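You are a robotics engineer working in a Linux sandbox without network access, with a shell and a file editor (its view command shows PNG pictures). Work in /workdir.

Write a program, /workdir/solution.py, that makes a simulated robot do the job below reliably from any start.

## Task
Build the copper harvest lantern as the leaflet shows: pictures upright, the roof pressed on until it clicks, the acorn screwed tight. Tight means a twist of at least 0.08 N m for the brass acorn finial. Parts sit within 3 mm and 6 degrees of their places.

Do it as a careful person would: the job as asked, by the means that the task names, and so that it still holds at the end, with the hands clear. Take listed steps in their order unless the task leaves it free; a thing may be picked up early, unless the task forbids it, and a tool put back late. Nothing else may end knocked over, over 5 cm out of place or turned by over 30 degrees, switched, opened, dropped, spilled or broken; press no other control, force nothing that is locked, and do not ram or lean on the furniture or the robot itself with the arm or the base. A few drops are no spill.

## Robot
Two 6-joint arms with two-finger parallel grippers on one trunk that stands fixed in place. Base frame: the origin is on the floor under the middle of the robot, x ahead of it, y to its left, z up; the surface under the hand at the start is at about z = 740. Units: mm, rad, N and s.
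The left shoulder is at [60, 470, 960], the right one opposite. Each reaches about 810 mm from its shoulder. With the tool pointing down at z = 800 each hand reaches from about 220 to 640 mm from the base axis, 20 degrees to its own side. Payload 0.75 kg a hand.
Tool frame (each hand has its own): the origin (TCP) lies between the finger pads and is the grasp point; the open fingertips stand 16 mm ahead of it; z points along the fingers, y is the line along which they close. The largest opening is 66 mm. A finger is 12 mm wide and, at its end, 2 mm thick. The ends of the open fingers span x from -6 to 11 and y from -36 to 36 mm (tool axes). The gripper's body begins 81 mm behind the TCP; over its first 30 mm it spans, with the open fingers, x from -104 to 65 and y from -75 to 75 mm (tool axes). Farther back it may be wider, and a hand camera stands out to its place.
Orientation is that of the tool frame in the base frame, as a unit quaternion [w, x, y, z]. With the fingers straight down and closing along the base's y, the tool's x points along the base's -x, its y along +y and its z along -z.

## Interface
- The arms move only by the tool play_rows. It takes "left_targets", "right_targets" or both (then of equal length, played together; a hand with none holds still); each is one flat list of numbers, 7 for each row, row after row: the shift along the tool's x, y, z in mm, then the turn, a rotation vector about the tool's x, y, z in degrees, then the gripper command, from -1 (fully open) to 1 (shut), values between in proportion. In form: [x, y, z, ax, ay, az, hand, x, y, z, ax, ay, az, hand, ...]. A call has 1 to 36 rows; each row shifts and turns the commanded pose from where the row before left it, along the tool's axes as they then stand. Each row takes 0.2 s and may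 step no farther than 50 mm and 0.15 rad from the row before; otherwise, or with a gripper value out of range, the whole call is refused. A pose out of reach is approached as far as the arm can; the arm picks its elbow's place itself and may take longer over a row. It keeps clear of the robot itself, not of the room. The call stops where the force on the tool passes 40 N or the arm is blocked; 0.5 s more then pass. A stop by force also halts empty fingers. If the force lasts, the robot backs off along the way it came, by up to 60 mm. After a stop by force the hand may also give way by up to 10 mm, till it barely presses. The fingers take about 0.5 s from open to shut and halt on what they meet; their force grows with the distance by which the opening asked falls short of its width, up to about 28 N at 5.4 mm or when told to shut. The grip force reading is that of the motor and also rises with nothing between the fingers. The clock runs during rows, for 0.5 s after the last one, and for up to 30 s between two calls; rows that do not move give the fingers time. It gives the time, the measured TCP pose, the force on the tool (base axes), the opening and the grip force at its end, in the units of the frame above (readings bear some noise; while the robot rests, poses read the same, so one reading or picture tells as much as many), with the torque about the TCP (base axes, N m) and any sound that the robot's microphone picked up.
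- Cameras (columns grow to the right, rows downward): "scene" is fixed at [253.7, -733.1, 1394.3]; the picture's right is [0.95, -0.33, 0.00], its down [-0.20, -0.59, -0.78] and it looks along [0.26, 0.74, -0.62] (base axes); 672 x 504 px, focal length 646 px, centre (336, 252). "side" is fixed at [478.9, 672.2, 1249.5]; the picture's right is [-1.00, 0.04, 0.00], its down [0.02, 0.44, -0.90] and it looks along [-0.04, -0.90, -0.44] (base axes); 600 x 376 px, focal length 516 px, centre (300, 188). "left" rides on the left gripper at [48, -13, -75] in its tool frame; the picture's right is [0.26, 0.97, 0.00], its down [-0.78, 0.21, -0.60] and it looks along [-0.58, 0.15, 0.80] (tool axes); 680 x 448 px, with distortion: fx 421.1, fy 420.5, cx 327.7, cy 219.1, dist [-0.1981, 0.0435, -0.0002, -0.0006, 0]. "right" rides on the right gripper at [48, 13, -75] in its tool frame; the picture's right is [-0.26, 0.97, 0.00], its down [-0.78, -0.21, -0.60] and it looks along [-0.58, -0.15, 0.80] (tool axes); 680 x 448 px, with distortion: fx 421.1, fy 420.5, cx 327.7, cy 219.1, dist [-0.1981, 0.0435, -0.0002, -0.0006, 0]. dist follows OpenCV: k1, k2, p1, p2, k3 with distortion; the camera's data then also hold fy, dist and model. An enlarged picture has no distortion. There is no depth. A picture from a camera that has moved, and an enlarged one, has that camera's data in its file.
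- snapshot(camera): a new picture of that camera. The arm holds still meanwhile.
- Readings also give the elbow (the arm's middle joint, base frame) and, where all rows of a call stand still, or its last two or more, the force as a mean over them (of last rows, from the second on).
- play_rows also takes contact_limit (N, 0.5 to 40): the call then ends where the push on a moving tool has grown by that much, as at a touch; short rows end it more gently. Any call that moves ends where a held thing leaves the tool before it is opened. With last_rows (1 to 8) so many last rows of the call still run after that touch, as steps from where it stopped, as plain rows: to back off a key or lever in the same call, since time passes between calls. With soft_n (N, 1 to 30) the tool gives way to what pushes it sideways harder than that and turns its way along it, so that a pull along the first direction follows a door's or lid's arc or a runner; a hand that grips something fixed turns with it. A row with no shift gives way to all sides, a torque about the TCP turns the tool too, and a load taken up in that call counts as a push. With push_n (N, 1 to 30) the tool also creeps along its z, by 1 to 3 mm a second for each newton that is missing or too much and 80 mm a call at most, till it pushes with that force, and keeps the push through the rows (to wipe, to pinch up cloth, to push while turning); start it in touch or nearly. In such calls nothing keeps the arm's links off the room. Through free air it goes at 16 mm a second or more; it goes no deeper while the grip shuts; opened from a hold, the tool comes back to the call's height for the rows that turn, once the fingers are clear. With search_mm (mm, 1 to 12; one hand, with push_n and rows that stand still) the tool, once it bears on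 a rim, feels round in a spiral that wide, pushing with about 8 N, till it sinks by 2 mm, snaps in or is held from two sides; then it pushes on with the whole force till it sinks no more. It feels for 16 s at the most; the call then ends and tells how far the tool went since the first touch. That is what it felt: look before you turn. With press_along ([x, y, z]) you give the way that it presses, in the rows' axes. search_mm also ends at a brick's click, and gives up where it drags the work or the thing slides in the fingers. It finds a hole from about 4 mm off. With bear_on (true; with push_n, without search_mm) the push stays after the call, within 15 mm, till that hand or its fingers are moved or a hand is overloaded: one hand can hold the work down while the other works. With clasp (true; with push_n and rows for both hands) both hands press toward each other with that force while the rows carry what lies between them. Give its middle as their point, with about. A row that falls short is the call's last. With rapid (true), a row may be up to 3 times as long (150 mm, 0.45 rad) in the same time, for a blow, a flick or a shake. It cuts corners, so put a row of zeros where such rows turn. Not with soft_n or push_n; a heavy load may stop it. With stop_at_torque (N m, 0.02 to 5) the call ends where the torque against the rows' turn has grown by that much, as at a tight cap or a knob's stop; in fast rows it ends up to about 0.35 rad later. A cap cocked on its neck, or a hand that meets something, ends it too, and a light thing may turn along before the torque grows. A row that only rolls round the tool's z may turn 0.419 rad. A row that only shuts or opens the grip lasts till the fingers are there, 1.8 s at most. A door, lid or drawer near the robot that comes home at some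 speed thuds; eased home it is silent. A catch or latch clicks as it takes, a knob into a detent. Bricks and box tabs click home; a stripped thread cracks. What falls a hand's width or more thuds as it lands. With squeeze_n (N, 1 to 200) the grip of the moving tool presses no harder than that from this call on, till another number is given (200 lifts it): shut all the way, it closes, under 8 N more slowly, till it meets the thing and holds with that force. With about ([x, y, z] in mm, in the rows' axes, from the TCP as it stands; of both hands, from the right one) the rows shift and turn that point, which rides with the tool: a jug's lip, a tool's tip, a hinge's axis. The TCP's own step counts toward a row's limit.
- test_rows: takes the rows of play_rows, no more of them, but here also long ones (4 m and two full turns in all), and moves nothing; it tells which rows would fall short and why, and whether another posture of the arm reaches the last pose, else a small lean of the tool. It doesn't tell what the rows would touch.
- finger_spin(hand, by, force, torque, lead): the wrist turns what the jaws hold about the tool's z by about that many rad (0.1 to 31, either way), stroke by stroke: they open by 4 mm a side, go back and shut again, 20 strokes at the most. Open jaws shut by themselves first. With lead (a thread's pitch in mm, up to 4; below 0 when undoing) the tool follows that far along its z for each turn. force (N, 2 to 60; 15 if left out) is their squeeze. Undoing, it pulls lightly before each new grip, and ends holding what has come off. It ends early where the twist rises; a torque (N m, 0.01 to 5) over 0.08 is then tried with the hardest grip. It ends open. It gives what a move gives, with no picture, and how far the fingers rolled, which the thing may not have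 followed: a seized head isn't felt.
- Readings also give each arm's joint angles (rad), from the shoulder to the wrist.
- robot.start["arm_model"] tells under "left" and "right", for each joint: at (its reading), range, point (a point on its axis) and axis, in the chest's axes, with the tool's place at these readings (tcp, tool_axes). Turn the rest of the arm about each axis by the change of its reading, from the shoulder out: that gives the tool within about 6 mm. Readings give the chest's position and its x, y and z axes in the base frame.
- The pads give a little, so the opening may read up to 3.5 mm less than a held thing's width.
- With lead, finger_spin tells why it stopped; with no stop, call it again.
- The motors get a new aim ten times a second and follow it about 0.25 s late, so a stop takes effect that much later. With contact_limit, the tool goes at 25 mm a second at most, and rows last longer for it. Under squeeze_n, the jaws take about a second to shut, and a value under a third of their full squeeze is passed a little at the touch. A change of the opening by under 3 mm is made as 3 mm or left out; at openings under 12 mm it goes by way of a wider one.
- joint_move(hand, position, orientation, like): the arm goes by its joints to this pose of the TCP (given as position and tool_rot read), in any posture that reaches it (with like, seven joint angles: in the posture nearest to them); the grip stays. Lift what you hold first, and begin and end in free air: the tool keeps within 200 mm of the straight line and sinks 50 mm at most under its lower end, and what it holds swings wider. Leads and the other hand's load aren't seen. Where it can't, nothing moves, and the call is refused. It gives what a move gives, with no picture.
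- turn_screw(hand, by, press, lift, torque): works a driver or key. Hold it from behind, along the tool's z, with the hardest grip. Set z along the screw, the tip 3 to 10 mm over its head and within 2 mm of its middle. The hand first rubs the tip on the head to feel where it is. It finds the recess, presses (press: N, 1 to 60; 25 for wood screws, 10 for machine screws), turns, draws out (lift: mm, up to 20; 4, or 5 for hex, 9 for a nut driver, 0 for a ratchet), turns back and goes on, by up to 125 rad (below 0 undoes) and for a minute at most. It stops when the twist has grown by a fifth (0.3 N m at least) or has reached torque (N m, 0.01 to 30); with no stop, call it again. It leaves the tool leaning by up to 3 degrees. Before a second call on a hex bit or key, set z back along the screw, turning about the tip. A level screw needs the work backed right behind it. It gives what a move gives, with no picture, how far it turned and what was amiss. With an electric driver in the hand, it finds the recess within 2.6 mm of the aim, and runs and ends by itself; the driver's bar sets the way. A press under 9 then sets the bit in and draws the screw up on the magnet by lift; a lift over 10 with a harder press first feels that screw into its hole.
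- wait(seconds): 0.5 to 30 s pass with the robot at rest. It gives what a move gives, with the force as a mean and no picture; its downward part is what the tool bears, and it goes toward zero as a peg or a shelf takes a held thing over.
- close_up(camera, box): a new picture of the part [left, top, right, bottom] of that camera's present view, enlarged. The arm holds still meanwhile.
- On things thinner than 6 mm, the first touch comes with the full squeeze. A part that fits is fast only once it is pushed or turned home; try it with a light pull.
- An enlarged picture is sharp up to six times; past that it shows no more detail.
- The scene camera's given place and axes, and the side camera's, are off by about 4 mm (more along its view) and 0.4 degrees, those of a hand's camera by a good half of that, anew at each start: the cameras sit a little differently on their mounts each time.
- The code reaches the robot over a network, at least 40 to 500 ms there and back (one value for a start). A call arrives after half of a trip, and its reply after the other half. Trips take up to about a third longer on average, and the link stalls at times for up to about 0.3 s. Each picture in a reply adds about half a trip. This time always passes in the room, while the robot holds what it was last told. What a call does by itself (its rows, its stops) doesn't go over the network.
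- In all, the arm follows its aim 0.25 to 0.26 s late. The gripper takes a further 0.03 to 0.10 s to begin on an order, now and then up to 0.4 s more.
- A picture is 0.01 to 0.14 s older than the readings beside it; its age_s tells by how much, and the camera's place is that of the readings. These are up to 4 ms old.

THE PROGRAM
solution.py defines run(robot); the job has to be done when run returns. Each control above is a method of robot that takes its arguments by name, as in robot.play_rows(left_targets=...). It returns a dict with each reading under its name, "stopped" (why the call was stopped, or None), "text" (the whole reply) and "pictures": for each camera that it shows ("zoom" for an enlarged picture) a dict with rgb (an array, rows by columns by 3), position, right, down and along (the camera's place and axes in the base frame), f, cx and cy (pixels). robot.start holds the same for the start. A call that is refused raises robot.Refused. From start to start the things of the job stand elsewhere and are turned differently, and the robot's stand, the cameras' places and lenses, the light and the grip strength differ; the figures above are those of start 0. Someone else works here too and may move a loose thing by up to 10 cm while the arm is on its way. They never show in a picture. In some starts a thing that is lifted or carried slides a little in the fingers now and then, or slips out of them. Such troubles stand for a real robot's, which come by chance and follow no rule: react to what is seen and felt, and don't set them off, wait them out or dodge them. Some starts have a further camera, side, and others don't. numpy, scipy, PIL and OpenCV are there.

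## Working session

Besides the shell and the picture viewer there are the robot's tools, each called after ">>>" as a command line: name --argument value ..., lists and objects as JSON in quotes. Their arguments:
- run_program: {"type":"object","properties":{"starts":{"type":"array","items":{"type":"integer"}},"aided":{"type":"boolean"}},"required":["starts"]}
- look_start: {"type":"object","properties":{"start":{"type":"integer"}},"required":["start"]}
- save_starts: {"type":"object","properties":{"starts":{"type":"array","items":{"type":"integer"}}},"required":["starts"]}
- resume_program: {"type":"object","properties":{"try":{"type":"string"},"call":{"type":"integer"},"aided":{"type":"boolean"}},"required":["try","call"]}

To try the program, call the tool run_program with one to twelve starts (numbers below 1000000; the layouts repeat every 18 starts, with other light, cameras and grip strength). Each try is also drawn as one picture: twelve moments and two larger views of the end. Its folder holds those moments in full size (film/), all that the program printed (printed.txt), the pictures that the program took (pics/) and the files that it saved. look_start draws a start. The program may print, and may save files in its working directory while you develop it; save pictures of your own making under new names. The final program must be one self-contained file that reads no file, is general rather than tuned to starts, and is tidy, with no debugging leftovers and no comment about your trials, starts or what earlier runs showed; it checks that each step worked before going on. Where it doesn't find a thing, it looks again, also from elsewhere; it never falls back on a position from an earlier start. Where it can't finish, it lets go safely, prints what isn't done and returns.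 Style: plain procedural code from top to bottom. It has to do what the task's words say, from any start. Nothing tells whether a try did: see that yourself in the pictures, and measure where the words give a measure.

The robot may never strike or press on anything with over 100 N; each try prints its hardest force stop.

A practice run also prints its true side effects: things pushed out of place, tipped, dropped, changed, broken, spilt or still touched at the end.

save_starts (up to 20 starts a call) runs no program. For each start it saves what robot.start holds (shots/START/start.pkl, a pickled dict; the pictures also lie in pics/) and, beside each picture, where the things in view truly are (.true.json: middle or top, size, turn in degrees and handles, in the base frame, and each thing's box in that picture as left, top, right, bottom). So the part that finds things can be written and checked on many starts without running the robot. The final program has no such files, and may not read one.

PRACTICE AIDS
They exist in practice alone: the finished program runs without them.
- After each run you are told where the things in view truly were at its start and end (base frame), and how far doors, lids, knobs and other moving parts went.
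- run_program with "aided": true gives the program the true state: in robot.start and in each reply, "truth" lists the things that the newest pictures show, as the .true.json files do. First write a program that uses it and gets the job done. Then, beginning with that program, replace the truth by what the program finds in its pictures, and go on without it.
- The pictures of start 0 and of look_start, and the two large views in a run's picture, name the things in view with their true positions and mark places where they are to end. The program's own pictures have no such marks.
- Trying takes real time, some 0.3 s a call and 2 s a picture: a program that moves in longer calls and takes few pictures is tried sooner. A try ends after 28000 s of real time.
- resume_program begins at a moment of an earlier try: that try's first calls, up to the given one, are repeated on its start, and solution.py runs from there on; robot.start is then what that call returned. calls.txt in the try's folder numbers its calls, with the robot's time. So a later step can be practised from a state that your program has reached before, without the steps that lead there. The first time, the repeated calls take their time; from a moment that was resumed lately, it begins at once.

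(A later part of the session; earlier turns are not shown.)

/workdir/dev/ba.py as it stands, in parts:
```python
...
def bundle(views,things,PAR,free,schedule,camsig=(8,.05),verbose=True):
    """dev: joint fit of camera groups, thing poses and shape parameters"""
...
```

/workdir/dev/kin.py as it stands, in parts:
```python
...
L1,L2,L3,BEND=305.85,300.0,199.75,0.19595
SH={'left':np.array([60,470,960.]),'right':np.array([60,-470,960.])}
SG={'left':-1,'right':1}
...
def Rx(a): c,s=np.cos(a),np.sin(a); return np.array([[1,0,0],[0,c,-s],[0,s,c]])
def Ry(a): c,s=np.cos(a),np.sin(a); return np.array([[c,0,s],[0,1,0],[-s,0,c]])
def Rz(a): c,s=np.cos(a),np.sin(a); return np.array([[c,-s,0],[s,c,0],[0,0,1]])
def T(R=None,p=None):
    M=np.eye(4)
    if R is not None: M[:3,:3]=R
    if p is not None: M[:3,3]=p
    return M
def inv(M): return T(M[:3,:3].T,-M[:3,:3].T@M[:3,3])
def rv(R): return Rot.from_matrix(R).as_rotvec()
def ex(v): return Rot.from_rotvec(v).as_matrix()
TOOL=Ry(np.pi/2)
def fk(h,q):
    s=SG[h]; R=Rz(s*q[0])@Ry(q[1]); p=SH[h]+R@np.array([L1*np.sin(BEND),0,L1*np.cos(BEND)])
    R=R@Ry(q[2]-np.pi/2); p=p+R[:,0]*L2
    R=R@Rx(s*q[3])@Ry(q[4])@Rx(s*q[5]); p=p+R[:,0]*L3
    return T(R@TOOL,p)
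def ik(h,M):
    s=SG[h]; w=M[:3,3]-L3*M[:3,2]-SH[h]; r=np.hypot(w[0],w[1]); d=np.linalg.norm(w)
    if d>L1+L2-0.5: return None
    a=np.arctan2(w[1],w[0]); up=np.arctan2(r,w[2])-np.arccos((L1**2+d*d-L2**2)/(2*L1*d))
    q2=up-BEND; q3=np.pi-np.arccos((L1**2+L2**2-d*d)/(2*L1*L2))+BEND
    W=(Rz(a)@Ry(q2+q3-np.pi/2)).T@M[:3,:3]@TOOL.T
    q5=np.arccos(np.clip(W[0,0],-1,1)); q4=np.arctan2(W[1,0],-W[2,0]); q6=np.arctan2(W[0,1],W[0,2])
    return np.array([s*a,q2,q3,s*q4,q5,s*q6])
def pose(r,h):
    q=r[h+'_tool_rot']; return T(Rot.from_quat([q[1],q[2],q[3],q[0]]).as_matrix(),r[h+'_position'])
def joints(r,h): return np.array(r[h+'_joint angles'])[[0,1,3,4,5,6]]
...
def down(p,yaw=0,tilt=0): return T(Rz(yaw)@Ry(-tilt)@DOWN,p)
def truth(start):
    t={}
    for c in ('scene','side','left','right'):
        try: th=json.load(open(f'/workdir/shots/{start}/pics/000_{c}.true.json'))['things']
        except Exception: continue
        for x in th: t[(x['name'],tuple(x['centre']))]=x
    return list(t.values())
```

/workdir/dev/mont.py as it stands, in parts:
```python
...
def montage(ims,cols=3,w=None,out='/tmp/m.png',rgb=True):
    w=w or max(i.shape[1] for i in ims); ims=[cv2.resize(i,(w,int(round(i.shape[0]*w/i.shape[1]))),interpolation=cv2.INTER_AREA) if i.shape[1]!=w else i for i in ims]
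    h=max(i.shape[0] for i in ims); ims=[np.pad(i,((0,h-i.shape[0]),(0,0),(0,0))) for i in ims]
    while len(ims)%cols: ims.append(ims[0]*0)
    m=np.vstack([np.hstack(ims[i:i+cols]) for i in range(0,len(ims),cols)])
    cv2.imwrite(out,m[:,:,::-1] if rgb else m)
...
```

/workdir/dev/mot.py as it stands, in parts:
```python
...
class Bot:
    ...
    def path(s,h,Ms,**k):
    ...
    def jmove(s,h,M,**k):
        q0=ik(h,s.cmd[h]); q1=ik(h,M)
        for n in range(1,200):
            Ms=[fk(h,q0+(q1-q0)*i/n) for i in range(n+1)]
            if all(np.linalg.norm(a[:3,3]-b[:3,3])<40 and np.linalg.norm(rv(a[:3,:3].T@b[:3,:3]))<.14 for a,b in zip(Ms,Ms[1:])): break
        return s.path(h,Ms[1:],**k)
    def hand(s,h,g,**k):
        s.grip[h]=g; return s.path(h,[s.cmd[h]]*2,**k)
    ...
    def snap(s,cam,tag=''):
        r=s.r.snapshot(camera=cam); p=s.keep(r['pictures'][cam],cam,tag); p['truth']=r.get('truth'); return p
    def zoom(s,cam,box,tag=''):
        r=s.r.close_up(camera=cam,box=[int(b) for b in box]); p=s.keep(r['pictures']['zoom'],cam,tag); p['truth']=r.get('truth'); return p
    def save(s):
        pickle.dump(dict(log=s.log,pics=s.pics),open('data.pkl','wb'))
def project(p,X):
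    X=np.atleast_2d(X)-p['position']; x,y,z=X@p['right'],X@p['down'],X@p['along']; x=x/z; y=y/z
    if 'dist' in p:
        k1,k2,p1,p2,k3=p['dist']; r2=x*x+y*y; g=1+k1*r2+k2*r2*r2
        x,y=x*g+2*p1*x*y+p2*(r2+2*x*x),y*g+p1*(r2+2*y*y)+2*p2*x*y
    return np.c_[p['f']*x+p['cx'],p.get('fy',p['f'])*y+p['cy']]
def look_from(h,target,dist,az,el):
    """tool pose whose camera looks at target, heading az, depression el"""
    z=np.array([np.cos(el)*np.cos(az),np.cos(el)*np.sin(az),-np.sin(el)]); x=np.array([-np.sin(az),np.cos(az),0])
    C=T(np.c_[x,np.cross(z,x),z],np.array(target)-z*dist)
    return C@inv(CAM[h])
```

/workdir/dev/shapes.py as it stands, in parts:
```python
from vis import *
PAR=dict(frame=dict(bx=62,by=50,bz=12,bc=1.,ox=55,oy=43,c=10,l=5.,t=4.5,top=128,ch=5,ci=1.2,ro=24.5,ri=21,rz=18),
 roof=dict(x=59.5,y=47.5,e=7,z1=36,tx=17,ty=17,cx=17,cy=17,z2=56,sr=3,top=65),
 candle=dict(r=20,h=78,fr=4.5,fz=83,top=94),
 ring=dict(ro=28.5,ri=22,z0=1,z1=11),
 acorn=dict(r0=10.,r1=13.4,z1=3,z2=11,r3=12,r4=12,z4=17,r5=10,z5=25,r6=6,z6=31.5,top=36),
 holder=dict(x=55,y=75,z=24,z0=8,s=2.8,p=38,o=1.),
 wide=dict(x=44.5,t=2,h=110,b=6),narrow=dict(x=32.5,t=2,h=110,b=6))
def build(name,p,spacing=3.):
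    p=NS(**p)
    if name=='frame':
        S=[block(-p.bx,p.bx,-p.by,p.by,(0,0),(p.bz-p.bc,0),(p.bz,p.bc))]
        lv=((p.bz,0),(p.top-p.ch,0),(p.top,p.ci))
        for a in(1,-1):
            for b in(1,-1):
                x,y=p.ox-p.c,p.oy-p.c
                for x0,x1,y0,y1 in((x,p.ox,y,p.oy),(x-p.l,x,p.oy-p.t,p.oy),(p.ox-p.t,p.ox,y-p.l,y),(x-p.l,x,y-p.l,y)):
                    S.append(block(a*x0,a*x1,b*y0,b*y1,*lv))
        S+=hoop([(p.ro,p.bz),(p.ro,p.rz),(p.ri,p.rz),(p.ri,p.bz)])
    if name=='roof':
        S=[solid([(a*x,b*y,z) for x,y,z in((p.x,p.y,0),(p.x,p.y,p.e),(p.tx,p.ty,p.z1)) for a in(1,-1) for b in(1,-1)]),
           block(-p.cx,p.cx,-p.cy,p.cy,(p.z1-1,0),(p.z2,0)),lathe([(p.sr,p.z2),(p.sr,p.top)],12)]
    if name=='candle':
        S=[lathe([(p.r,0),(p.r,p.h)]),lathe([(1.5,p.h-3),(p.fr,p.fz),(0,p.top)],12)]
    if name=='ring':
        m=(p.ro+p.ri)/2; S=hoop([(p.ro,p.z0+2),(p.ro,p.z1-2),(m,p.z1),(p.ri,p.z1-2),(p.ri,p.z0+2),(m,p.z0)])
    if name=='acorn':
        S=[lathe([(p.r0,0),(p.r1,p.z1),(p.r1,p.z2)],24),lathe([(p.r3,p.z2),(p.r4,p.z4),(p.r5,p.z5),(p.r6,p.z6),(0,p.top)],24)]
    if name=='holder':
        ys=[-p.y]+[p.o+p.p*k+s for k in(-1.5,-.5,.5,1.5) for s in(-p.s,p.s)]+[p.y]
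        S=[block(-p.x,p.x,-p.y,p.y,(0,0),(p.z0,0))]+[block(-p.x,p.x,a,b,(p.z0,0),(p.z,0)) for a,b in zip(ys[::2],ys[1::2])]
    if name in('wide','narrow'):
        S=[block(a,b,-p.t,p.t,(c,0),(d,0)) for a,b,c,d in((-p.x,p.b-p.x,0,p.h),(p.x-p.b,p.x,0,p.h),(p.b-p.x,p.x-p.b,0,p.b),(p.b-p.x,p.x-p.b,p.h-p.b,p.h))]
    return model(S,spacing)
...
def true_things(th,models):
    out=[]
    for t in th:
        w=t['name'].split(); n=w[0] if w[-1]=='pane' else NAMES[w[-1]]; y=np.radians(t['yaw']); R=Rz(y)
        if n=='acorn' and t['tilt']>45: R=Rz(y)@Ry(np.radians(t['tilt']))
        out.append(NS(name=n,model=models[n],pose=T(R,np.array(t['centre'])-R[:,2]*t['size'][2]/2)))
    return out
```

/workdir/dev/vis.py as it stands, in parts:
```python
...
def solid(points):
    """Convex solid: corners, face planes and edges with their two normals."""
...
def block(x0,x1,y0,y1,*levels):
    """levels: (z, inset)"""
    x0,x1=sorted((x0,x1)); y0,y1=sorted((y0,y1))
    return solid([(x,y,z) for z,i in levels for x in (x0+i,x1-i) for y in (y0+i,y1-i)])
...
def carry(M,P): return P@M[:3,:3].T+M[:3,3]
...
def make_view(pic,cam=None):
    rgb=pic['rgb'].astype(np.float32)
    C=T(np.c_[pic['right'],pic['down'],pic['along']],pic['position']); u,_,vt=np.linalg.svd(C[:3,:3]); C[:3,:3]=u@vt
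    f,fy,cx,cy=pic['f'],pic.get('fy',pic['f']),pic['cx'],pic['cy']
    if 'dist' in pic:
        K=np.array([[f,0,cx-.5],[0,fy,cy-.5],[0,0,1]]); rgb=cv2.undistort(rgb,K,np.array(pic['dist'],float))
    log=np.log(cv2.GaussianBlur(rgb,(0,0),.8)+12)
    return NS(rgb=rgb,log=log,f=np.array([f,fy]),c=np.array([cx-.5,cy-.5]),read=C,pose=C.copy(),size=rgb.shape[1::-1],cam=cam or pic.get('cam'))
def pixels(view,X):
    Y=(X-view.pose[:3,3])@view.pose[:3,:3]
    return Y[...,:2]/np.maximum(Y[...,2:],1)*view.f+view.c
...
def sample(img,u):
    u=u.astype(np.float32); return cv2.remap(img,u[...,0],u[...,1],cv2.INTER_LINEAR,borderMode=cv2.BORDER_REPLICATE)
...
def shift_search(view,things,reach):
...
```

```bash
cd /workdir/dev; export OMP_NUM_THREADS=1 OPENBLAS_NUM_THREADS=1; python3 - <<'EOF'
s=open('shapes.py').read()
a=s.index("PAR=dict("); b=s.index("def build")
s=s[:a]+'''PAR=dict(frame=dict(bx=62,by=50,bz=16,bc=2.2,ox=54.9,oy=42.9,c=9.2,l=4.65,t=4.6,top=128,ch=4,ci=.85,ro=24.2,ri=21.2,rz=21.5),
 roof=dict(x=59.5,y=47.5,e=9.9,z1=33.3,tx=18.2,ty=18.2,cx=17.6,cy=17.6,z2=56.3,sr=2.6,top=65),
 candle=dict(r=19.9,h=72.5,fr=5,fz=82.7,top=94),
 ring=dict(ro=28.,ri=22.4,z0=.1,z1=11.6),
 acorn=dict(r0=10.,r1=13.25,z1=2.7,z2=11.8,r3=12.3,r4=12.3,z4=17,r5=10.2,z5=26.2,r6=5.2,z6=32,top=36),
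 holder=dict(x=54.9,y=75,z=24,z0=8,s=2.7,p=38,o=0.),
 wide=dict(x=44.3,t=1.8,h=110,b=7.05),narrow=dict(x=32.3,t=1.8,h=110,b=7.05))
'''+s[b:]
s=s.replace("S=[block(-p.bx,p.bx,-p.by,p.by,(0,0),(p.bz-p.bc,0),(p.bz,p.bc))]",
"""k=p.bc; ar=[(1-np.cos(t),1-np.sin(t)) for t in np.radians([0,30,60,90])]
        S=[solid([(a*(p.bx-k*max(i,u)),b*(p.by-k*max(i,v)),z) for a in(1,-1) for b in(1,-1) for u,v in((0,.6),(.6,0)) for i,j in ar for z in(k*j,p.bz-k*j)])]""")
open('shapes.py','w').write(s)
EOF
cat > t3.py <<'EOF'
from ba import *
import sys
np.set_printoptions(precision=2,suppress=True,linewidth=200)
st=int(sys.argv[1]); d=pickle.load(open(f'../runs/006_start{st}/data.pkl','rb'))['pics']
M={n:build(n,PAR[n]) for n in PAR}
th=[t for t in true_things(truth(st),M) if t.name!='acorn']
for t in th:
    t.sig=[.15,.15,.01,1e-4,1e-4,.006]
    if t.name in('wide','narrow'): t.sig=[1.5,.3,.1,.03,.002,.01]
views=[]
for i,p in enumerate(d):
    v=make_view(p); v.group=i; v.i=i; shift_search(v,th,50); views.append(v)
bundle(views,th,PAR,[],[(12,1,0),(10,1,0),(8,1,0),(6,1,0),(5,1,0),(4,1,0),(3,1,0),(3,1,0),(2,0,0),(2,0,0),(1.5,0,0)],verbose=False)
free=[('frame',k) for k in 'bx by bz bc ox oy c l t ch ci ro ri rz'.split()]+[('roof',k) for k in PAR['roof']]
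stt=bundle(views,th,PAR,free,[(1.5,0,1),(1,0,1),(1,0,1),(1,0,1)],verbose=False)
for n in ('frame','roof'): print(n,{k:round(float(x),2) for k,x in PAR[n].items()})
pickle.dump([dict(cam=v.cam,read=v.read,pose=v.pose,res=s,reading=p['reading'],frm=p.get('from'),tag=p['tag']) for v,s,p in zip(views,stt,d)],open(f'cal{st}.pkl','wb'))
print(np.round(stt,2))
EOF
python3 t3.py 2 > o2.txt & python3 t3.py 5 > o5.txt; wait; cat o2.txt o5.txt
cat > t4.py <<'EOF'
from kin import *
from scipy.optimize import least_squares
np.set_printoptions(precision=2,suppress=True,linewidth=200)
def grav(h,q):
    # unit gravity lever terms per joint
    def U(q):
        M=fk(h,q); tcp=M[:3,3]; w=tcp-L3*M[:3,2]; e=L1*np.cos(q[1]+BEND); g=tcp-110*M[:3,2]-10*M[:3,0]
        return .8*e*.6+1.0*(e+960+w[2])/2+1.0*g[2]
    return np.array([(U(q+1e-4*np.eye(6)[j])-U(q))/1e-4 for j in range(6)])/1000
for st in (2,5):
    D=pickle.load(open(f'cal{st}.pkl','rb'))
    for h in SH:
        d=[x for x in D if x['cam']==h]
        for x in d:
            x['P']=pose(x['reading'],h)
        mount=inv(d[0]['P'])@d[0]['read']; 
        ms=[inv(x['P'])@x['read'] for x in d]; mount=T(Rot.from_matrix([m[:3,:3] for m in ms]).mean().as_matrix(),np.mean([m[:3,3] for m in ms],0))
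        if st==2: print(h,mount.round(4).tolist())
        for x in d:
            x['q']=ik(h,x['read']@inv(mount)); x['g']=grav(h,x['q']); x['s']=np.sign(x['q']-x['frm'])
        def res(p,use):
            out=[]
            for x in d:
                dq=p[6:12]*('o' in use)+p[12:18]*x['g']*('g' in use)+p[18:24]*x['s']*('s' in use)+p[24:30]*np.tanh(x['g']/.02)*('b' in use)+p[36:42]*(x['q']-[.8,.3,1.3,0,1.5,0])*('k' in use)
                C=T(ex(p[33:36]),SH[h]+p[30:33])@T(None,-SH[h])@fk(h,x['q']+dq) if 'w' in use else fk(h,x['q']+dq)
                C=C@T(ex(p[3:6]),p[:3])@mount
                out+=list(C[:3,3]-x['pose'][:3,3])+list(rv(C[:3,:3]@x['pose'][:3,:3].T)*250)
            return np.r_[out,p*.01]
        for use in('','o','og','ogs','ogb','ogk','ogw','ogsbkw'):
            r=least_squares(res,np.zeros(42),args=(use,),loss='soft_l1',f_scale=1.,x_scale=np.r_[[1]*3,[.01]*27,[1]*3,[.01]*9]); p=r.x; e=np.abs(res(p,use)[:-42]).reshape(-1,6)
            print(st,h,use.ljust(6),'med',np.median(e[:,:3]).round(2),np.degrees(np.median(e[:,3:])/250).round(2),'p90',np.percentile(e[:,:3],90).round(2),np.degrees(np.percentile(e[:,3:],90)/250).round(2),'mount',p[:3],np.degrees(p[3:6]),*[f'{k} {np.degrees(p[a:a+6])}' for k,a in(('o',6),('g',12),('s',18),('b',24),('k',36)) if k in use and (len(use)<3 or k==use[2])])
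EOF
python3 t4.py
```

```text
frame {'bx': 62.14, 'by': 50.21, 'bz': 15.61, 'bc': 2.65, 'ox': 54.92, 'oy': 42.98, 'c': 9.32, 'l': 4.57, 't': 4.54, 'top': 128.0, 'ch': 3.74, 'ci': 0.92, 'ro': 24.65, 'ri': 20.58, 'rz': 21.37}
roof {'x': 59.58, 'y': 47.65, 'e': 9.78, 'z1': 33.8, 'tx': 17.08, 'ty': 17.73, 'cx': 17.41, 'cy': 17.42, 'z2': 56.08, 'sr': 2.2, 'top': 64.54}
[0.18 0.1  0.35 0.15 0.11 0.08 0.07 0.07 0.29 0.18 0.12 0.23 0.26 0.07 0.07 0.07 0.1  0.29 0.28 0.26 0.16 0.13 0.15 0.1  0.26 0.09 0.27 0.17 0.35 0.14 0.17 0.14 0.32 0.36 0.26 0.3  0.21 0.22 0.22
 0.22 0.91 0.29 0.25 0.23 0.32 0.29 0.27 0.27 0.3  0.17 0.15 0.27 0.28 0.3  0.27 0.25 0.27 0.33 0.32 0.24 0.23 0.32 0.34 0.32 0.48 0.9 ]
frame {'bx': 62.33, 'by': 50.38, 'bz': 16.1, 'bc': 3.2, 'ox': 55.04, 'oy': 43.03, 'c': 9.33, 'l': 4.57, 't': 4.58, 'top': 128.0, 'ch': 3.9, 'ci': 0.79, 'ro': 24.78, 'ri': 20.87, 'rz': 21.85}
roof {'x': 59.63, 'y': 47.71, 'e': 9.76, 'z1': 33.28, 'tx': 18.6, 'ty': 18.77, 'cx': 17.43, 'cy': 17.57, 'z2': 56.03, 'sr': 2.21, 'top': 64.69}
[0.16 0.14 0.2  0.3  0.1  0.76 0.54 0.54 0.25 0.2  0.28 0.14 0.14 0.22 0.2  0.17 0.28 0.91 0.27 0.13 0.31 0.3  0.28 0.29 0.21 0.29 0.31 0.14 0.72 0.13 0.12 0.14 0.19 0.26 0.27 0.21 0.26 0.2  0.19
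 0.19 0.17 0.23 0.37 0.18 0.15 0.15 0.14 0.16 0.45 0.29 0.34 0.23 0.28 0.17 0.17 0.17 0.24 0.3  0.31 0.19 0.15 0.3  0.31 0.31 0.41 0.87]
left [[0.2557, -0.776, -0.5766, 47.9721], [0.9668, 0.2053, 0.1523, -12.6686], [0.0002, -0.5964, 0.8027, -75.0267], [0.0, 0.0, 0.0, 1.0]]
2 left        med 2.65 1.22 p90 6.09 3.88 mount [-0.71 -0.78 -1.78] [2.28 0.48 1.75]
2 left o      med 0.55 0.05 p90 1.13 0.21 mount [-1.01  0.84 -2.77] [ 0.02 -0.2   0.59] o [-1.6  -0.18  0.48  4.25 -0.38 -2.49]
2 left og     med 0.53 0.05 p90 1.12 0.21 mount [-0.94  0.87 -2.74] [ 0.02 -0.19 -1.27] o [-1.6  -0.21  0.97  4.25 -0.36 -4.36] g [  0.    -0.03   1.12   2.11  -2.29 -38.67]
2 left ogs    med 0.53 0.05 p90 1.08 0.2 mount [-1.01  0.83 -2.79] [ 0.03 -0.19  3.11] s [ 0.02 -0.   -0.03 -0.01 -0.02  0.01]
2 left ogb    med 0.52 0.05 p90 1.12 0.2 mount [-1.01  0.78 -2.74] [ 0.03 -0.19  3.85] b [-0.    0.1  -0.49 -0.03 -0.06  1.4 ]
2 left ogk    med 0.42 0.06 p90 1.04 0.17 mount [-0.36  0.86 -2.96] [ 0.02 -0.04 -5.35] k [ 0.08 -0.55 -0.46 -1.89 -0.45 -0.01]
2 left ogw    med 0.39 0.04 p90 0.91 0.16 mount [-1.32  0.56 -2.31] [ 0.06 -0.18  0.18]
2 left ogsbkw med 0.31 0.05 p90 0.89 0.13 mount [-0.81  0.4  -3.36] [ 0.06 -0.09  3.95] s [ 0.02 -0.01 -0.03 -0.02 -0.01  0.01]
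right [[-0.2571, -0.7753, -0.5768, 47.5971], [0.9664, -0.2064, -0.1533, 13.4555], [-0.0002, -0.5969, 0.8023, -76.1787], [0.0, 0.0, 0.0, 1.0]]
2 right        med 2.2 1.38 p90 6.84 3.37 mount [-7.58  4.33  1.08] [ 1.38 -2.1   2.65]
2 right o      med 1.83 0.08 p90 3.94 0.26 mount [-3.38  2.5   1.74] [0.08 0.09 2.08] o [ 0.34 -1.71  2.55  1.39 -5.02  0.48]
2 right og     med 0.99 0.09 p90 3.39 0.29 mount [-3.61  2.23  3.42] [-0.04  0.17  0.48] o [ 0.4  -3.22  2.41  1.38 -4.72  2.26] g [ -0.    -1.67   0.01  -8.97 -15.07  48.68]
2 right ogs    med 0.96 0.1 p90 3.57 0.28 mount [-3.72  2.28  3.51] [-0.06  0.18  2.98] s [ 0.06 -0.01 -0.07 -0.03 -0.03 -0.01]
2 right ogb    med 0.97 0.08 p90 3.36 0.22 mount [-3.66  2.17  3.45] [-0.04  0.17  1.28] b [-0.   -1.68 -1.26 -0.25  0.8   5.94]
2 right ogk    med 0.52 0.15 p90 1.94 0.4 mount [-3.54  2.85  4.15] [-0.08  0.34  1.49] k [ 1.13 -1.2  -1.18 -2.58 -1.01  0.08]
2 right ogw    med 0.19 0.03 p90 0.61 0.1 mount [-3.98  1.56  1.83] [ 0.16  0.05 -0.69]
2 right ogsbkw med 0.19 0.03 p90 0.51 0.09 mount [-4.21  1.36  2.52] [0.17 0.07 1.78] s [ 0.    0.03 -0.01 -0.01 -0.01  0.  ]
5 left        med 1.87 1.03 p90 5.39 2.58 mount [ 3.69  0.37 -6.63] [ 1.28 -0.23 -2.67]
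5 left o      med 0.61 0.09 p90 2.1 0.65 mount [ 2.83  1.45 -7.38] [-0.09  0.13 -1.76] o [-0.97 -0.38  0.84  2.52 -0.75  0.23]
5 left og     med 0.54 0.07 p90 2.1 0.54 mount [ 2.83  1.41 -7.66] [-0.07  0.14 -1.35] o [-0.97 -0.55  1.53  2.45 -0.8   0.66] g [-0.   -0.18  1.38  6.55  1.73 70.16]
5 left ogs    med 0.53 0.07 p90 1.99 0.54 mount [ 2.83  1.32 -7.6 ] [-0.06  0.14 -3.58] s [ 0.02 -0.   -0.01  0.01 -0.    0.01]
5 left ogb    med 0.53 0.07 p90 2.08 0.54 mount [ 2.82  1.4  -7.64] [-0.07  0.13 -1.3 ] b [-0.    0.28 -0.8   0.12 -0.14  1.66]
5 left ogk    med 0.42 0.07 p90 1.96 0.48 mount [ 2.5   1.25 -7.23] [-0.05  0.09 -3.03] k [ 0.31 -0.25 -0.02  0.71  0.13  0.01]
5 left ogw    med 0.31 0.04 p90 1.88 0.62 mount [ 2.97  0.85 -7.99] [-0.05  0.16 -2.95]
5 left ogsbkw med 0.28 0.04 p90 2.03 0.57 mount [ 2.74  0.87 -7.82] [-0.04  0.12 -1.98] s [-0.01  0.01  0.01  0.01 -0.02  0.02]
5 right        med 1.57 0.8 p90 3.36 2.17 mount [ 0.59 -1.99 -1.19] [ 0.21  0.29 -1.04]
5 right o      med 0.47 0.05 p90 1.76 0.13 mount [ 0.37 -0.11 -3.39] [ 0.   -0.17 -2.66] o [ 0.44  0.93 -0.77 -2.17  0.8   2.29]
5 right og     med 0.46 0.05 p90 1.7 0.14 mount [ 0.44 -0.08 -3.8 ] [ 0.03 -0.2   1.72] o [ 0.44  1.25 -0.48 -2.17  0.73 -2.08] g [ 0.    0.38  0.54  1.8   1.26 -5.93]
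5 right ogs    med 0.46 0.05 p90 1.52 0.16 mount [ 0.48 -0.17 -3.97] [ 0.02 -0.2  -1.24] s [-0.04  0.02  0.03 -0.   -0.02 -0.03]
5 right ogb    med 0.48 0.05 p90 1.72 0.14 mount [ 0.46 -0.1  -3.91] [ 0.02 -0.2  -3.07] b [ -0.   111.76   0.27   0.21  -0.28  -0.53]
5 right ogk    med 0.41 0.05 p90 0.92 0.17 mount [ 0.72 -0.16 -3.71] [ 0.04 -0.24  0.05] k [-0.54 -0.49  0.37  0.45 -0.17 -0.05]
5 right ogw    med 0.23 0.03 p90 0.72 0.1 mount [ 0.51  0.39 -2.46] [-0.04 -0.21 -0.27]
5 right ogsbkw med 0.18 0.04 p90 0.61 0.1 mount [ 0.7   0.33 -2.22] [-0.03 -0.15 -4.24] s [ 0.   -0.01 -0.03 -0.01  0.   -0.02]
```

```bash
cd /workdir/dev; export OMP_NUM_THREADS=1 OPENBLAS_NUM_THREADS=1; cat > t5.py <<'EOF'
from kin import *
from scipy.optimize import least_squares
np.set_printoptions(precision=2,suppress=True,linewidth=220)
exec(open('t4.py').read().split('for st in')[0])
def fk2(h,q,l):
    s=SG[h]; R=Rz(s*q[0])@Ry(q[1]); p=SH[h]+R@np.array([(L1+l[0])*np.sin(BEND),l[2],(L1+l[0])*np.cos(BEND)])
    R=R@Ry(q[2]-np.pi/2); p=p+R[:,0]*(L2+l[1])
    R=R@Rx(s*q[3])@Ry(q[4])@Rx(s*q[5]); p=p+R[:,0]*L3
    return T(R@TOOL,p)
for st in (2,5):
    D=pickle.load(open(f'cal{st}.pkl','rb'))
    for h in SH:
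        d=[x for x in D if x['cam']==h and x['res']<.4]
        ms=[inv(pose(x['reading'],h))@x['read'] for x in d]; mount=T(Rot.from_matrix([m[:3,:3] for m in ms]).mean().as_matrix(),np.mean([m[:3,3] for m in ms],0))
        print(mount[:3,3])
        for x in d: x['q']=ik(h,x['read']@inv(mount)); x['g']=grav(h,x['q'])
        def res(p,use):
            out=[]
            for x in d:
                dq=p[6:12]+p[12:18]*x['g']*('g' in use)
                C=T(ex(p[21:24]*('r' in use)),SH[h]+p[18:21]*('t' in use))@T(None,-SH[h])@fk2(h,x['q']+dq,p[24:27]*('l' in use))
                C=C@T(ex(p[3:6]),p[:3])@mount
                out+=list(C[:3,3]-x['pose'][:3,3])+list(rv(C[:3,:3]@x['pose'][:3,:3].T)*250)
            return np.r_[out,.3*p/sc]
        sc=np.r_[[4]*3,[.005]*3,[.05]*6,[.03]*6,[5]*3,[.01]*3,[3]*3]
        for use in('t','l','r','tr','tg','tl','trgl'):
            r=least_squares(res,np.zeros(27),args=(use,),loss='soft_l1',f_scale=.5,x_scale=sc); p=r.x; e=np.abs(res(p,use)[:-27]).reshape(-1,6)
            print(st,h,use.ljust(4),'cost',round(r.cost,1),'p90',np.percentile(e[:,:3],90).round(2),np.degrees(np.percentile(e[:,3:],90)/250).round(2),'m',p[:3],np.degrees(p[3:6]),'o',np.degrees(p[6:12]),*[f'{k} {(np.degrees(p[a:b]) if k in "gr" else p[a:b])}' for k,a,b in(('g',12,18),('t',18,21),('r',21,24),('l',24,27)) if k in use])
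EOF
python3 t5.py
```

```text
[ 47.97 -12.67 -75.03]
2 left t    cost 17.6 p90 0.96 0.2 m [-1.3   0.57 -2.31] [ 0.05 -0.2   0.02] o [-1.39  0.04  0.14  4.26 -0.28 -2.84] t [0.11 2.38 0.59]
2 left l    cost 18.3 p90 1.02 0.19 m [-0.81  0.49 -4.15] [ 0.04 -0.19  0.02] o [-1.46  0.17  0.01  4.25 -0.28 -2.91] l [-1.23 -0.88  1.25]
2 left r    cost 20.2 p90 1.08 0.17 m [-1.06  0.79 -2.72] [ 0.03 -0.17  0.03] o [-1.49  0.2   0.5   4.14 -0.4  -3.  ] r [-0.32 -0.29  0.06]
2 left tr   cost 16.0 p90 0.94 0.16 m [-1.37  0.57 -2.2 ] [ 0.06 -0.18  0.02] o [-1.31  0.36  0.19  4.23 -0.3  -2.81] t [0.27 2.34 0.58] r [-0.22 -0.3   0.05]
2 left tg   cost 17.3 p90 0.94 0.19 m [-1.24  0.59 -2.59] [ 0.04 -0.2   0.02] o [-1.41  0.17  0.41  4.26 -0.29 -2.85] g [ 0.    0.09  0.69  2.1  -0.45 -0.2 ] t [-0.11  2.31  0.49]
2 left tl   cost 17.0 p90 0.95 0.2 m [-1.17  0.49 -2.77] [ 0.04 -0.19  0.02] o [-1.42  0.12  0.1   4.25 -0.33 -2.87] t [0.74 1.9  1.06] l [-0.68 -0.66 -0.27]
2 left trgl cost 14.6 p90 0.86 0.15 m [-1.15  0.42 -3.01] [ 0.06 -0.18  0.02] o [-1.31  0.67  0.86  4.24 -0.34 -2.81] g [ 0.    0.12  1.77  0.45 -0.95 -0.14] t [1.27 1.62 0.65] r [-0.24 -0.35  0.05] l [-0.42 -1.56  0.06]
[ 47.61  13.45 -76.18]
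2 right t    cost 10.0 p90 0.63 0.14 m [-3.99  1.61  1.56] [0.14 0.09 0.02] o [-0.34  0.22  0.13  1.4  -4.55  1.93] t [-12.23  -2.36   2.01]
2 right l    cost 31.8 p90 1.7 0.16 m [-2.39  2.57 -3.04] [0.11 0.09 0.02] o [-0.14 -0.04  0.8   1.38 -4.97  2.09] l [-2.82 -7.25  4.34]
2 right r    cost 79.2 p90 3.78 0.19 m [-3.37  2.01  2.18] [ 0.02 -0.05  0.02] o [ 0.18 -2.35  2.49  1.9  -4.86  2.35] r [-0.84  0.09  0.01]
2 right tr   cost 7.0 p90 0.53 0.09 m [-3.96  1.59  1.27] [0.15 0.02 0.02] o [-0.31 -0.32  0.07  1.32 -4.49  1.97] t [-12.37  -2.25   1.74] r [-0.31  0.51 -0.01]
2 right tg   cost 8.4 p90 0.62 0.1 m [-4.06  1.62  2.13] [0.14 0.09 0.02] o [-0.33  0.11  0.04  1.41 -4.57  1.96] g [-0.   -0.07 -0.4  -4.21 -1.84  0.15] t [-11.93  -2.35   2.61]
2 right tl   cost 9.6 p90 0.56 0.14 m [-3.82  1.63  1.11] [0.14 0.09 0.02] o [-0.35  0.21  0.12  1.4  -4.53  1.92] t [-11.51  -1.96   1.23] l [ 0.09 -0.79  0.21]
2 right trgl cost 6.7 p90 0.48 0.09 m [-3.8   1.57  0.84] [0.17 0.02 0.02] o [-0.34 -0.18 -0.01  1.29 -4.5   1.94] g [-0.    0.06 -0.11 -0.58  0.64  0.09] t [-11.75  -1.88   1.07] r [-0.25  0.48 -0.01] l [ 0.22 -0.91  0.49]
[ 47.97 -12.91 -75.19]
5 left t    cost 12.4 p90 0.54 0.13 m [ 2.72  0.9  -6.03] [-0.1   0.13 -0.02] o [-0.81  0.02  0.06  2.56 -0.45  2.19] t [-0.09  3.12  0.46]
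5 left l    cost 16.7 p90 0.93 0.14 m [ 3.1   0.97 -7.52] [-0.1   0.12 -0.02] o [-0.78 -0.1   0.3   2.57 -0.56  2.2 ] l [-0.89 -0.97  2.15]
5 left r    cost 14.9 p90 0.91 0.08 m [ 2.68  1.25 -5.8 ] [-0.12  0.12 -0.02] o [-0.93  0.02  0.68  2.41 -0.54  2.03] r [-0.48 -0.22  0.04]
5 left tr   cost 8.4 p90 0.43 0.07 m [ 2.73  0.85 -5.94] [-0.09  0.14 -0.02] o [-0.73  0.36  0.09  2.47 -0.38  2.25] t [ 0.28  2.8  -0.2 ] r [-0.39 -0.27  0.03]
5 left tg   cost 11.1 p90 0.56 0.11 m [ 2.79  0.87 -6.69] [-0.1   0.11 -0.02] o [-0.8   0.19  0.59  2.52 -0.44  2.2 ] g [ 0.    0.12  1.28  4.7   0.62 -0.02] t [-0.2   3.23  0.01]
5 left tl   cost 11.5 p90 0.45 0.14 m [ 2.53  0.89 -5.55] [-0.09  0.12 -0.02] o [-0.74 -0.07  0.14  2.55 -0.44  2.26] t [-0.73  3.72  0.28] l [0.45 0.91 0.71]
5 left trgl cost 7.9 p90 0.41 0.07 m [ 2.67  0.82 -5.94] [-0.08  0.14 -0.02] o [-0.67  0.24  0.25  2.46 -0.4   2.31] g [-0.   -0.05  0.26  1.52 -0.59  0.06] t [-0.17  2.93 -0.32] r [-0.35 -0.24  0.03] l [0.04 0.53 0.81]
[ 48.03  13.02 -76.26]
5 right t    cost 9.6 p90 0.58 0.12 m [ 0.54  0.28 -2.52] [-0.   -0.17 -0.  ] o [ 0.67  0.22  0.32 -2.16  0.48 -0.11] t [4.12 1.96 1.19]
5 right l    cost 12.4 p90 0.93 0.11 m [-0.48 -0.42  0.23] [ 0.01 -0.17 -0.  ] o [ 0.53  0.25 -0.02 -2.16  0.78 -0.26] l [ 3.19  2.23 -0.44]
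5 right r    cost 24.0 p90 1.65 0.1 m [ 0.41 -0.1  -3.95] [ 0.02 -0.21 -0.  ] o [ 0.37  0.68 -0.72 -2.09  0.74 -0.41] r [-0.25  0.15  0.01]
5 right tr   cost 8.0 p90 0.6 0.08 m [ 0.55  0.35 -2.64] [-0.03 -0.2  -0.  ] o [ 0.64  0.12  0.32 -1.99  0.48 -0.14] t [4.6  1.52 1.03] r [-0.19 -0.06  0.03]
5 right tg   cost 9.4 p90 0.58 0.11 m [ 0.53  0.27 -2.41] [-0.01 -0.17 -0.  ] o [ 0.67  0.13  0.78 -2.16  0.51 -0.11] g [-0.   -0.08  1.05 -0.8  -2.57 -0.03] t [4.19 2.04 1.07]
5 right tl   cost 9.2 p90 0.64 0.11 m [ 0.32  0.19 -1.9 ] [ 0.   -0.17 -0.  ] o [ 0.63  0.22  0.25 -2.16  0.55 -0.15] t [3.85 1.35 0.63] l [0.97 0.11 0.56]
5 right trgl cost 7.3 p90 0.62 0.09 m [ 0.2   0.2  -1.66] [-0.02 -0.22 -0.  ] o [ 0.64  0.25  0.92 -1.98  0.56 -0.15] g [-0.    0.15  1.66 -0.91 -0.99 -0.01] t [3.92 0.83 0.44] r [-0.23 -0.04  0.03] l [ 1.46 -0.04  0.  ]
```

```bash
cd /workdir/dev
cat > t6.py <<'EOF'
from kin import *
np.set_printoptions(precision=2,suppress=True,linewidth=220)
exec(open('t4.py').read().split('for st in')[0])
import matplotlib
EOF
cat > t6.py <<'EOF'
from kin import *
np.set_printoptions(precision=2,suppress=True,linewidth=220)
exec(open('t4.py').read().split('for st in')[0])
for st in (2,5):
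    L=pickle.load(open(f'../runs/006_start{st}/data.pkl','rb'))['log']
    for h in SH:
        l=[(ik(h,c),ik(h,pose(r,h)),joints(r,h),c,pose(r,h)) for hh,c,r in L if hh==h]
        E=[];S=[];G=[]
        for a,b in zip(l,l[1:]):
            E.append(b[0]-b[1]); S.append(np.sign(b[0]-a[0])*(np.abs(b[0]-a[0])>.02)); G.append(grav(h,b[1]))
        E,S,G=map(np.array,(E,S,G))
        if st==2 and h=='right':
            for e,s,g,b in zip(E,S,G,l[1:]): print(e*1000,s,g[1:3],(b[3]-b[4])[:3,3])
        for j in range(6):
            m=S[:,j]!=0; A=np.c_[np.ones(len(E)),S[:,j],G[:,j],S[:,j]*np.abs(G[:,j])][m]; x=np.linalg.lstsq(A[:,:2 if j in(0,3,4,5) else 4],E[m,j]*1000,rcond=None)[0]
            print(st,h,j,x,np.std(E[m,j]*1000-A[:,:len(x)]@x).round(2))
EOF
python3 t6.py | cut -c1-150 | awk 'NR<7 || NR>28'
```

```text
2 left 0 [3.48 0.6 ] 4.0
2 left 1 [ 33.46  26.48  42.94 -12.46] 6.39
2 left 2 [ -8.52  16.43 -33.39 -29.97] 13.35
2 left 3 [-9.9  2.7] 5.62
2 left 4 [-6.17  1.39] 7.84
2 left 5 [3.29 7.85] 4.46
[ -4.21 -34.88  25.14   3.84 -14.7  -17.14] [-1. -1.  1.  1. -1. -1.] [-1.05 -0.46] [-0.38 -2.26 11.82]
[  5.74 -22.46  16.15  -4.08  -2.52  10.4 ] [ 1. -1.  1. -1.  1.  1.] [-0.78 -0.44] [-4.17 -1.95  4.5 ]
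[  6.26  -2.75  15.8   -7.29 -13.52  -5.29] [ 1.  1.  1. -1. -1. -1.] [-0.84 -0.43] [-1.5   0.54 -2.86]
[ -8.71  -7.83  13.21   5.9  -10.72   7.49] [-1.  1. -1.  1.  1.  1.] [-1.04 -0.42] [ 1.76 -2.58 -0.24]
[ -2.89 -30.32   4.06   1.74 -11.18  -8.7 ] [-1. -1. -1.  1. -1. -1.] [-1.04 -0.43] [ 1.32 -0.3  12.67]
[  0.42  -8.86  27.14  -3.04 -12.64   2.14] [ 1.  1.  1. -1.  1.  1.] [-1.04 -0.42] [-1.44 -2.08 -2.74]
[  1.52  -5.16   9.     1.   -12.86  -5.35] [ 1.  1. -1.  1. -1. -1.] [-1.06 -0.42] [-0.06  1.17 -0.57]
[ -0.44 -37.4   30.47   1.39  -8.75  10.4 ] [-1. -1.  1. -1.  1.  1.] [-1.05 -0.42] [-2.64 -2.68 10.06]
[ -8.41 -14.58  20.51   4.2  -13.83  -9.79] [-1. -1.  1.  1. -1. -1.] [-0.36 -0.44] [-1.7  -3.32 -1.83]
[  9.26 -10.35   4.89  -6.51   9.91  18.55] [ 1. -1.  1.  0. -1.  1.] [-0.04 -0.48] [-3.24 -1.04 -0.79]
[-4.89  3.63 -7.92 -6.04  2.25 -6.33] [-1.  1. -1. -1.  1. -1.] [-0.86 -0.44] [ 3.07 -2.05  0.75]
[ 13.49 -13.92  11.37   0.98  -2.42  15.18] [ 1. -1.  1.  1. -1.  1.] [-0.54 -0.43] [-5.25  1.83  1.34]
[  0.97  -7.29   9.05   6.88 -12.89   5.69] [ 1.  1. -1.  1.  1.  1.] [-1.03 -0.46] [-0.95  1.74  1.64]
[-16.07 -13.3   15.35   1.19  -9.57 -19.22] [-1. -1.  1.  1. -1. -1.] [-0.48 -0.41] [-0.99 -5.35 -0.13]
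[ -9.86   5.24 -12.61  -7.49  -3.57  12.71] [-1.  1. -1.  1. -1.  1.] [-0.5  -0.41] [ 5.42 -4.23  1.38]
[  0.97 -12.05   9.91  -9.68  -1.51 -10.22] [ 1. -1.  1. -1.  1. -1.] [-0.48 -0.4 ] [-2.99 -1.55  0.27]
[  0.53   5.97  -8.4   -7.31  -0.96 -12.39] [ 1.  1. -1. -1.  1. -1.] [-0.49 -0.4 ] [ 2.61 -0.71 -0.07]
[-14.58  -8.48   7.5    0.86  -3.29  -1.24] [-1. -1.  1.  1. -1.  1.] [-0.48 -0.4 ] [ 0.01 -4.55  0.57]
[  9.73 -11.71 -22.4  -19.97   4.04  24.03] [-1. -1. -1. -1.  1.  1.] [-0.47 -0.46] [ 0.5 -1.7 10.1]
2 right 0 [-1.11  4.85] 4.42
2 right 1 [ 8.4  10.92 24.48  0.85] 3.69
2 right 2 [   0.32   52.93  -14.24 -105.23] 8.78
2 right 3 [-1.13  3.63] 4.53
2 right 4 [-5.55  1.19] 6.84
2 right 5 [0.06 7.83] 5.67
5 left 0 [1.72 1.63] 4.77
5 left 1 [21.24  8.01 27.79  6.28] 4.51
5 left 2 [ -99.51  130.11 -208.8  -271.87] 9.24
5 left 3 [-4.79  4.02] 5.98
5 left 4 [1.59 3.9 ] 5.64
5 left 5 [1.39 5.88] 5.96
5 right 0 [0.52 4.17] 5.2
5 right 1 [12.72  8.91 20.98  4.2 ] 3.59
5 right 2 [ 82.29 -35.42 193.34  97.09] 6.94
5 right 3 [-1.98  3.7 ] 5.58
5 right 4 [0.97 2.3 ] 5.34
5 right 5 [-3.39  7.6 ] 5.67
```

```bash
cd /workdir; cat > solution.py <<'EOF'
import sys; sys.path.insert(0,'/workdir/dev')
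from mot import *
def run(robot):
    b=Bot(robot); rad=np.radians
    b.jmove('left',down([300,650,1100],rad(30)))
    X=np.array([420,-200,1000.]); b.jmove('right',down(X,0))
    for g in(-1,-.5,0,.5,1):
        b.hand('right',g); print(g,b.last['right_gripper_width'],b.last['right_grip_force']); b.snap('right','own')
    b.hand('right',-1)
    M=look_from('left',X+[0,0,60],330,rad(-75),rad(3)); print(ik('left',M),M[:3,3]); b.jmove('left',M)
    for yaw,g in((15,-1),(-75,-1),(-75,1),(105,-1),(60,-1)):
        b.jmove('right',down(X,rad(yaw))); b.hand('right',g); b.hand('right',g)
        b.zoom('left',[130,30,530,410],'grip')
        p=robot.start['pictures']['scene']; u=project(p,X+[0,0,60])[0]; b.zoom('scene',[u[0]-110,max(0,u[1]-100),u[0]+110,u[1]+100],'grip')
    b.save()
EOF
```

```text
(no output)
```

>>> run_program --starts '[2]'

```text
start 2: the program ran to its end; ended at 56 s after 39 calls; force stops 0; side effects: none; picture: runs/007_start2/film.png
truly, at the start (base frame, mm): copper lantern frame middle [476.0, 32.0, 804.0], turned 67.0 degrees; slim flameless candle middle [333.0, 217.0, 787.0], turned -83.0 degrees; red berry ring middle [333.0, -15.0, 746.0], turned -74.0 degrees; wide pumpkin pane middle [471.0, -141.0, 803.0], turned -97.0 degrees; wide pumpkin pane middle [396.0, -133.0, 803.0], turned -97.0 degrees; narrow leaf pane middle [433.0, -137.0, 803.0], turned -97.0 degrees; narrow leaf pane middle [358.0, -128.0, 803.0], turned -97.0 degrees; copper lantern roof middle [485.0, 267.0, 772.0], turned 151.0 degrees; brass acorn finial middle [574.0, -119.0, 752.0], turned 55.0 degrees; pane holder middle [417.0, -135.0, 752.0], turned -97.0 degrees
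truly, at the end (base frame, mm): copper lantern frame middle [476.0, 32.0, 804.0], turned 67.0 degrees; slim flameless candle middle [333.0, 217.0, 787.0], turned -83.0 degrees; red berry ring middle [333.0, -15.0, 746.0], turned -74.0 degrees; wide pumpkin pane middle [471.0, -141.0, 803.0], turned -97.0 degrees; wide pumpkin pane middle [396.0, -133.0, 803.0], turned -97.0 degrees; narrow leaf pane middle [433.0, -137.0, 803.0], turned -97.0 degrees; narrow leaf pane middle [358.0, -128.0, 803.0], turned -97.0 degrees; copper lantern roof middle [485.0, 267.0, 772.0], turned 151.0 degrees; brass acorn finial middle [574.0, -119.0, 752.0], turned 55.0 degrees; pane holder middle [417.0, -135.0, 752.0], turned -97.0 degrees
-1 65.9 0.1
-0.5 49.9 0.1
0 33.0 0.0
0.5 17.0 0.0
1 0.0 26.0
[ 0.84198832  0.11239253  1.64803839  0.61437714  0.64800438 -1.08443385] [ 357.97629264   31.87539122 1068.10096275]
```

```bash
cd /workdir/dev; cat ../runs/007*/printed.txt;  cat > t7.py <<'EOF'
from ba import *
d=pickle.load(open('../runs/007_start2/data.pkl','rb'))['pics']
rad=np.radians
CAL={'left':([-1.37,.57,-2.2],[.06,-.18,.02],[-1.31,.36,.19,4.23,-.3,-2.81],[.27,2.34,.58],[-.22,-.3,.05]),'right':([-3.96,1.59,1.27],[.15,.02,.02],[-.31,-.32,.07,1.32,-4.49,1.97],[-12.37,-2.25,1.74],[-.31,.51,-.01])}
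def true(h,r):
    m,mr,o,t,w=CAL[h]; return T(ex(rad(w)),SH[h]+t)@T(None,-SH[h])@fk(h,ik(h,pose(r,h))+rad(o))
ims=[]
for i,ax in((5,0),(7,1),(9,1)):
    p=d[i]; v=make_view(p); r=p['reading']; m,mr=CAL['left'][:2]
    v.pose=true('left',r)@T(ex(rad(mr)),m)@inv(pose(r,'left'))@v.read
    G=true('right',r); s=2.5
    a,z=np.meshgrid(np.arange(-130,130,1/s),np.arange(-210,30,1/s))
    P=np.zeros(a.shape+(3,)); P[...,ax]=a; P[...,2]=z
    if ax==0: P[...,1]=34
    print(carry(inv(G),v.pose[:3,3]))
    im=sample(v.rgb,pixels(v,carry(G,P))); im=(255*(im/255)**.6).astype(np.uint8).copy()
    for k in range(-120,130,20): cv2.line(im,(int((k+130)*s),0),(int((k+130)*s),2000),(0,255,0) if k else(255,0,0),1); cv2.putText(im,str(k),(int((k+130)*s)+2,12),0,.4,(255,255,0))
    for k in range(-200,30,20): cv2.line(im,(0,int((k+210)*s)),(2000,int((k+210)*s)),(0,255,0) if k else(255,0,0),1); cv2.putText(im,str(k),(2,int((k+210)*s)-2),0,.4,(255,255,0))
    ims.append(im)
ims+=[d[i]['rgb'] for i in(0,2,4)]
montage(ims,3,650)
EOF
python3 t7.py
```

```text
-1 65.9 0.1
-0.5 49.9 0.1
0 33.0 0.0
0.5 17.0 0.0
1 0.0 26.0
[ 0.84198832  0.11239253  1.64803839  0.61437714  0.64800438 -1.08443385] [ 357.97629264   31.87539122 1068.10096275]
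[  6.12960073 328.00149564 -70.46362619]
[328.00162762  -0.61117605 -70.07604144]
[328.30639409  -3.08560325 -70.05464987]
```

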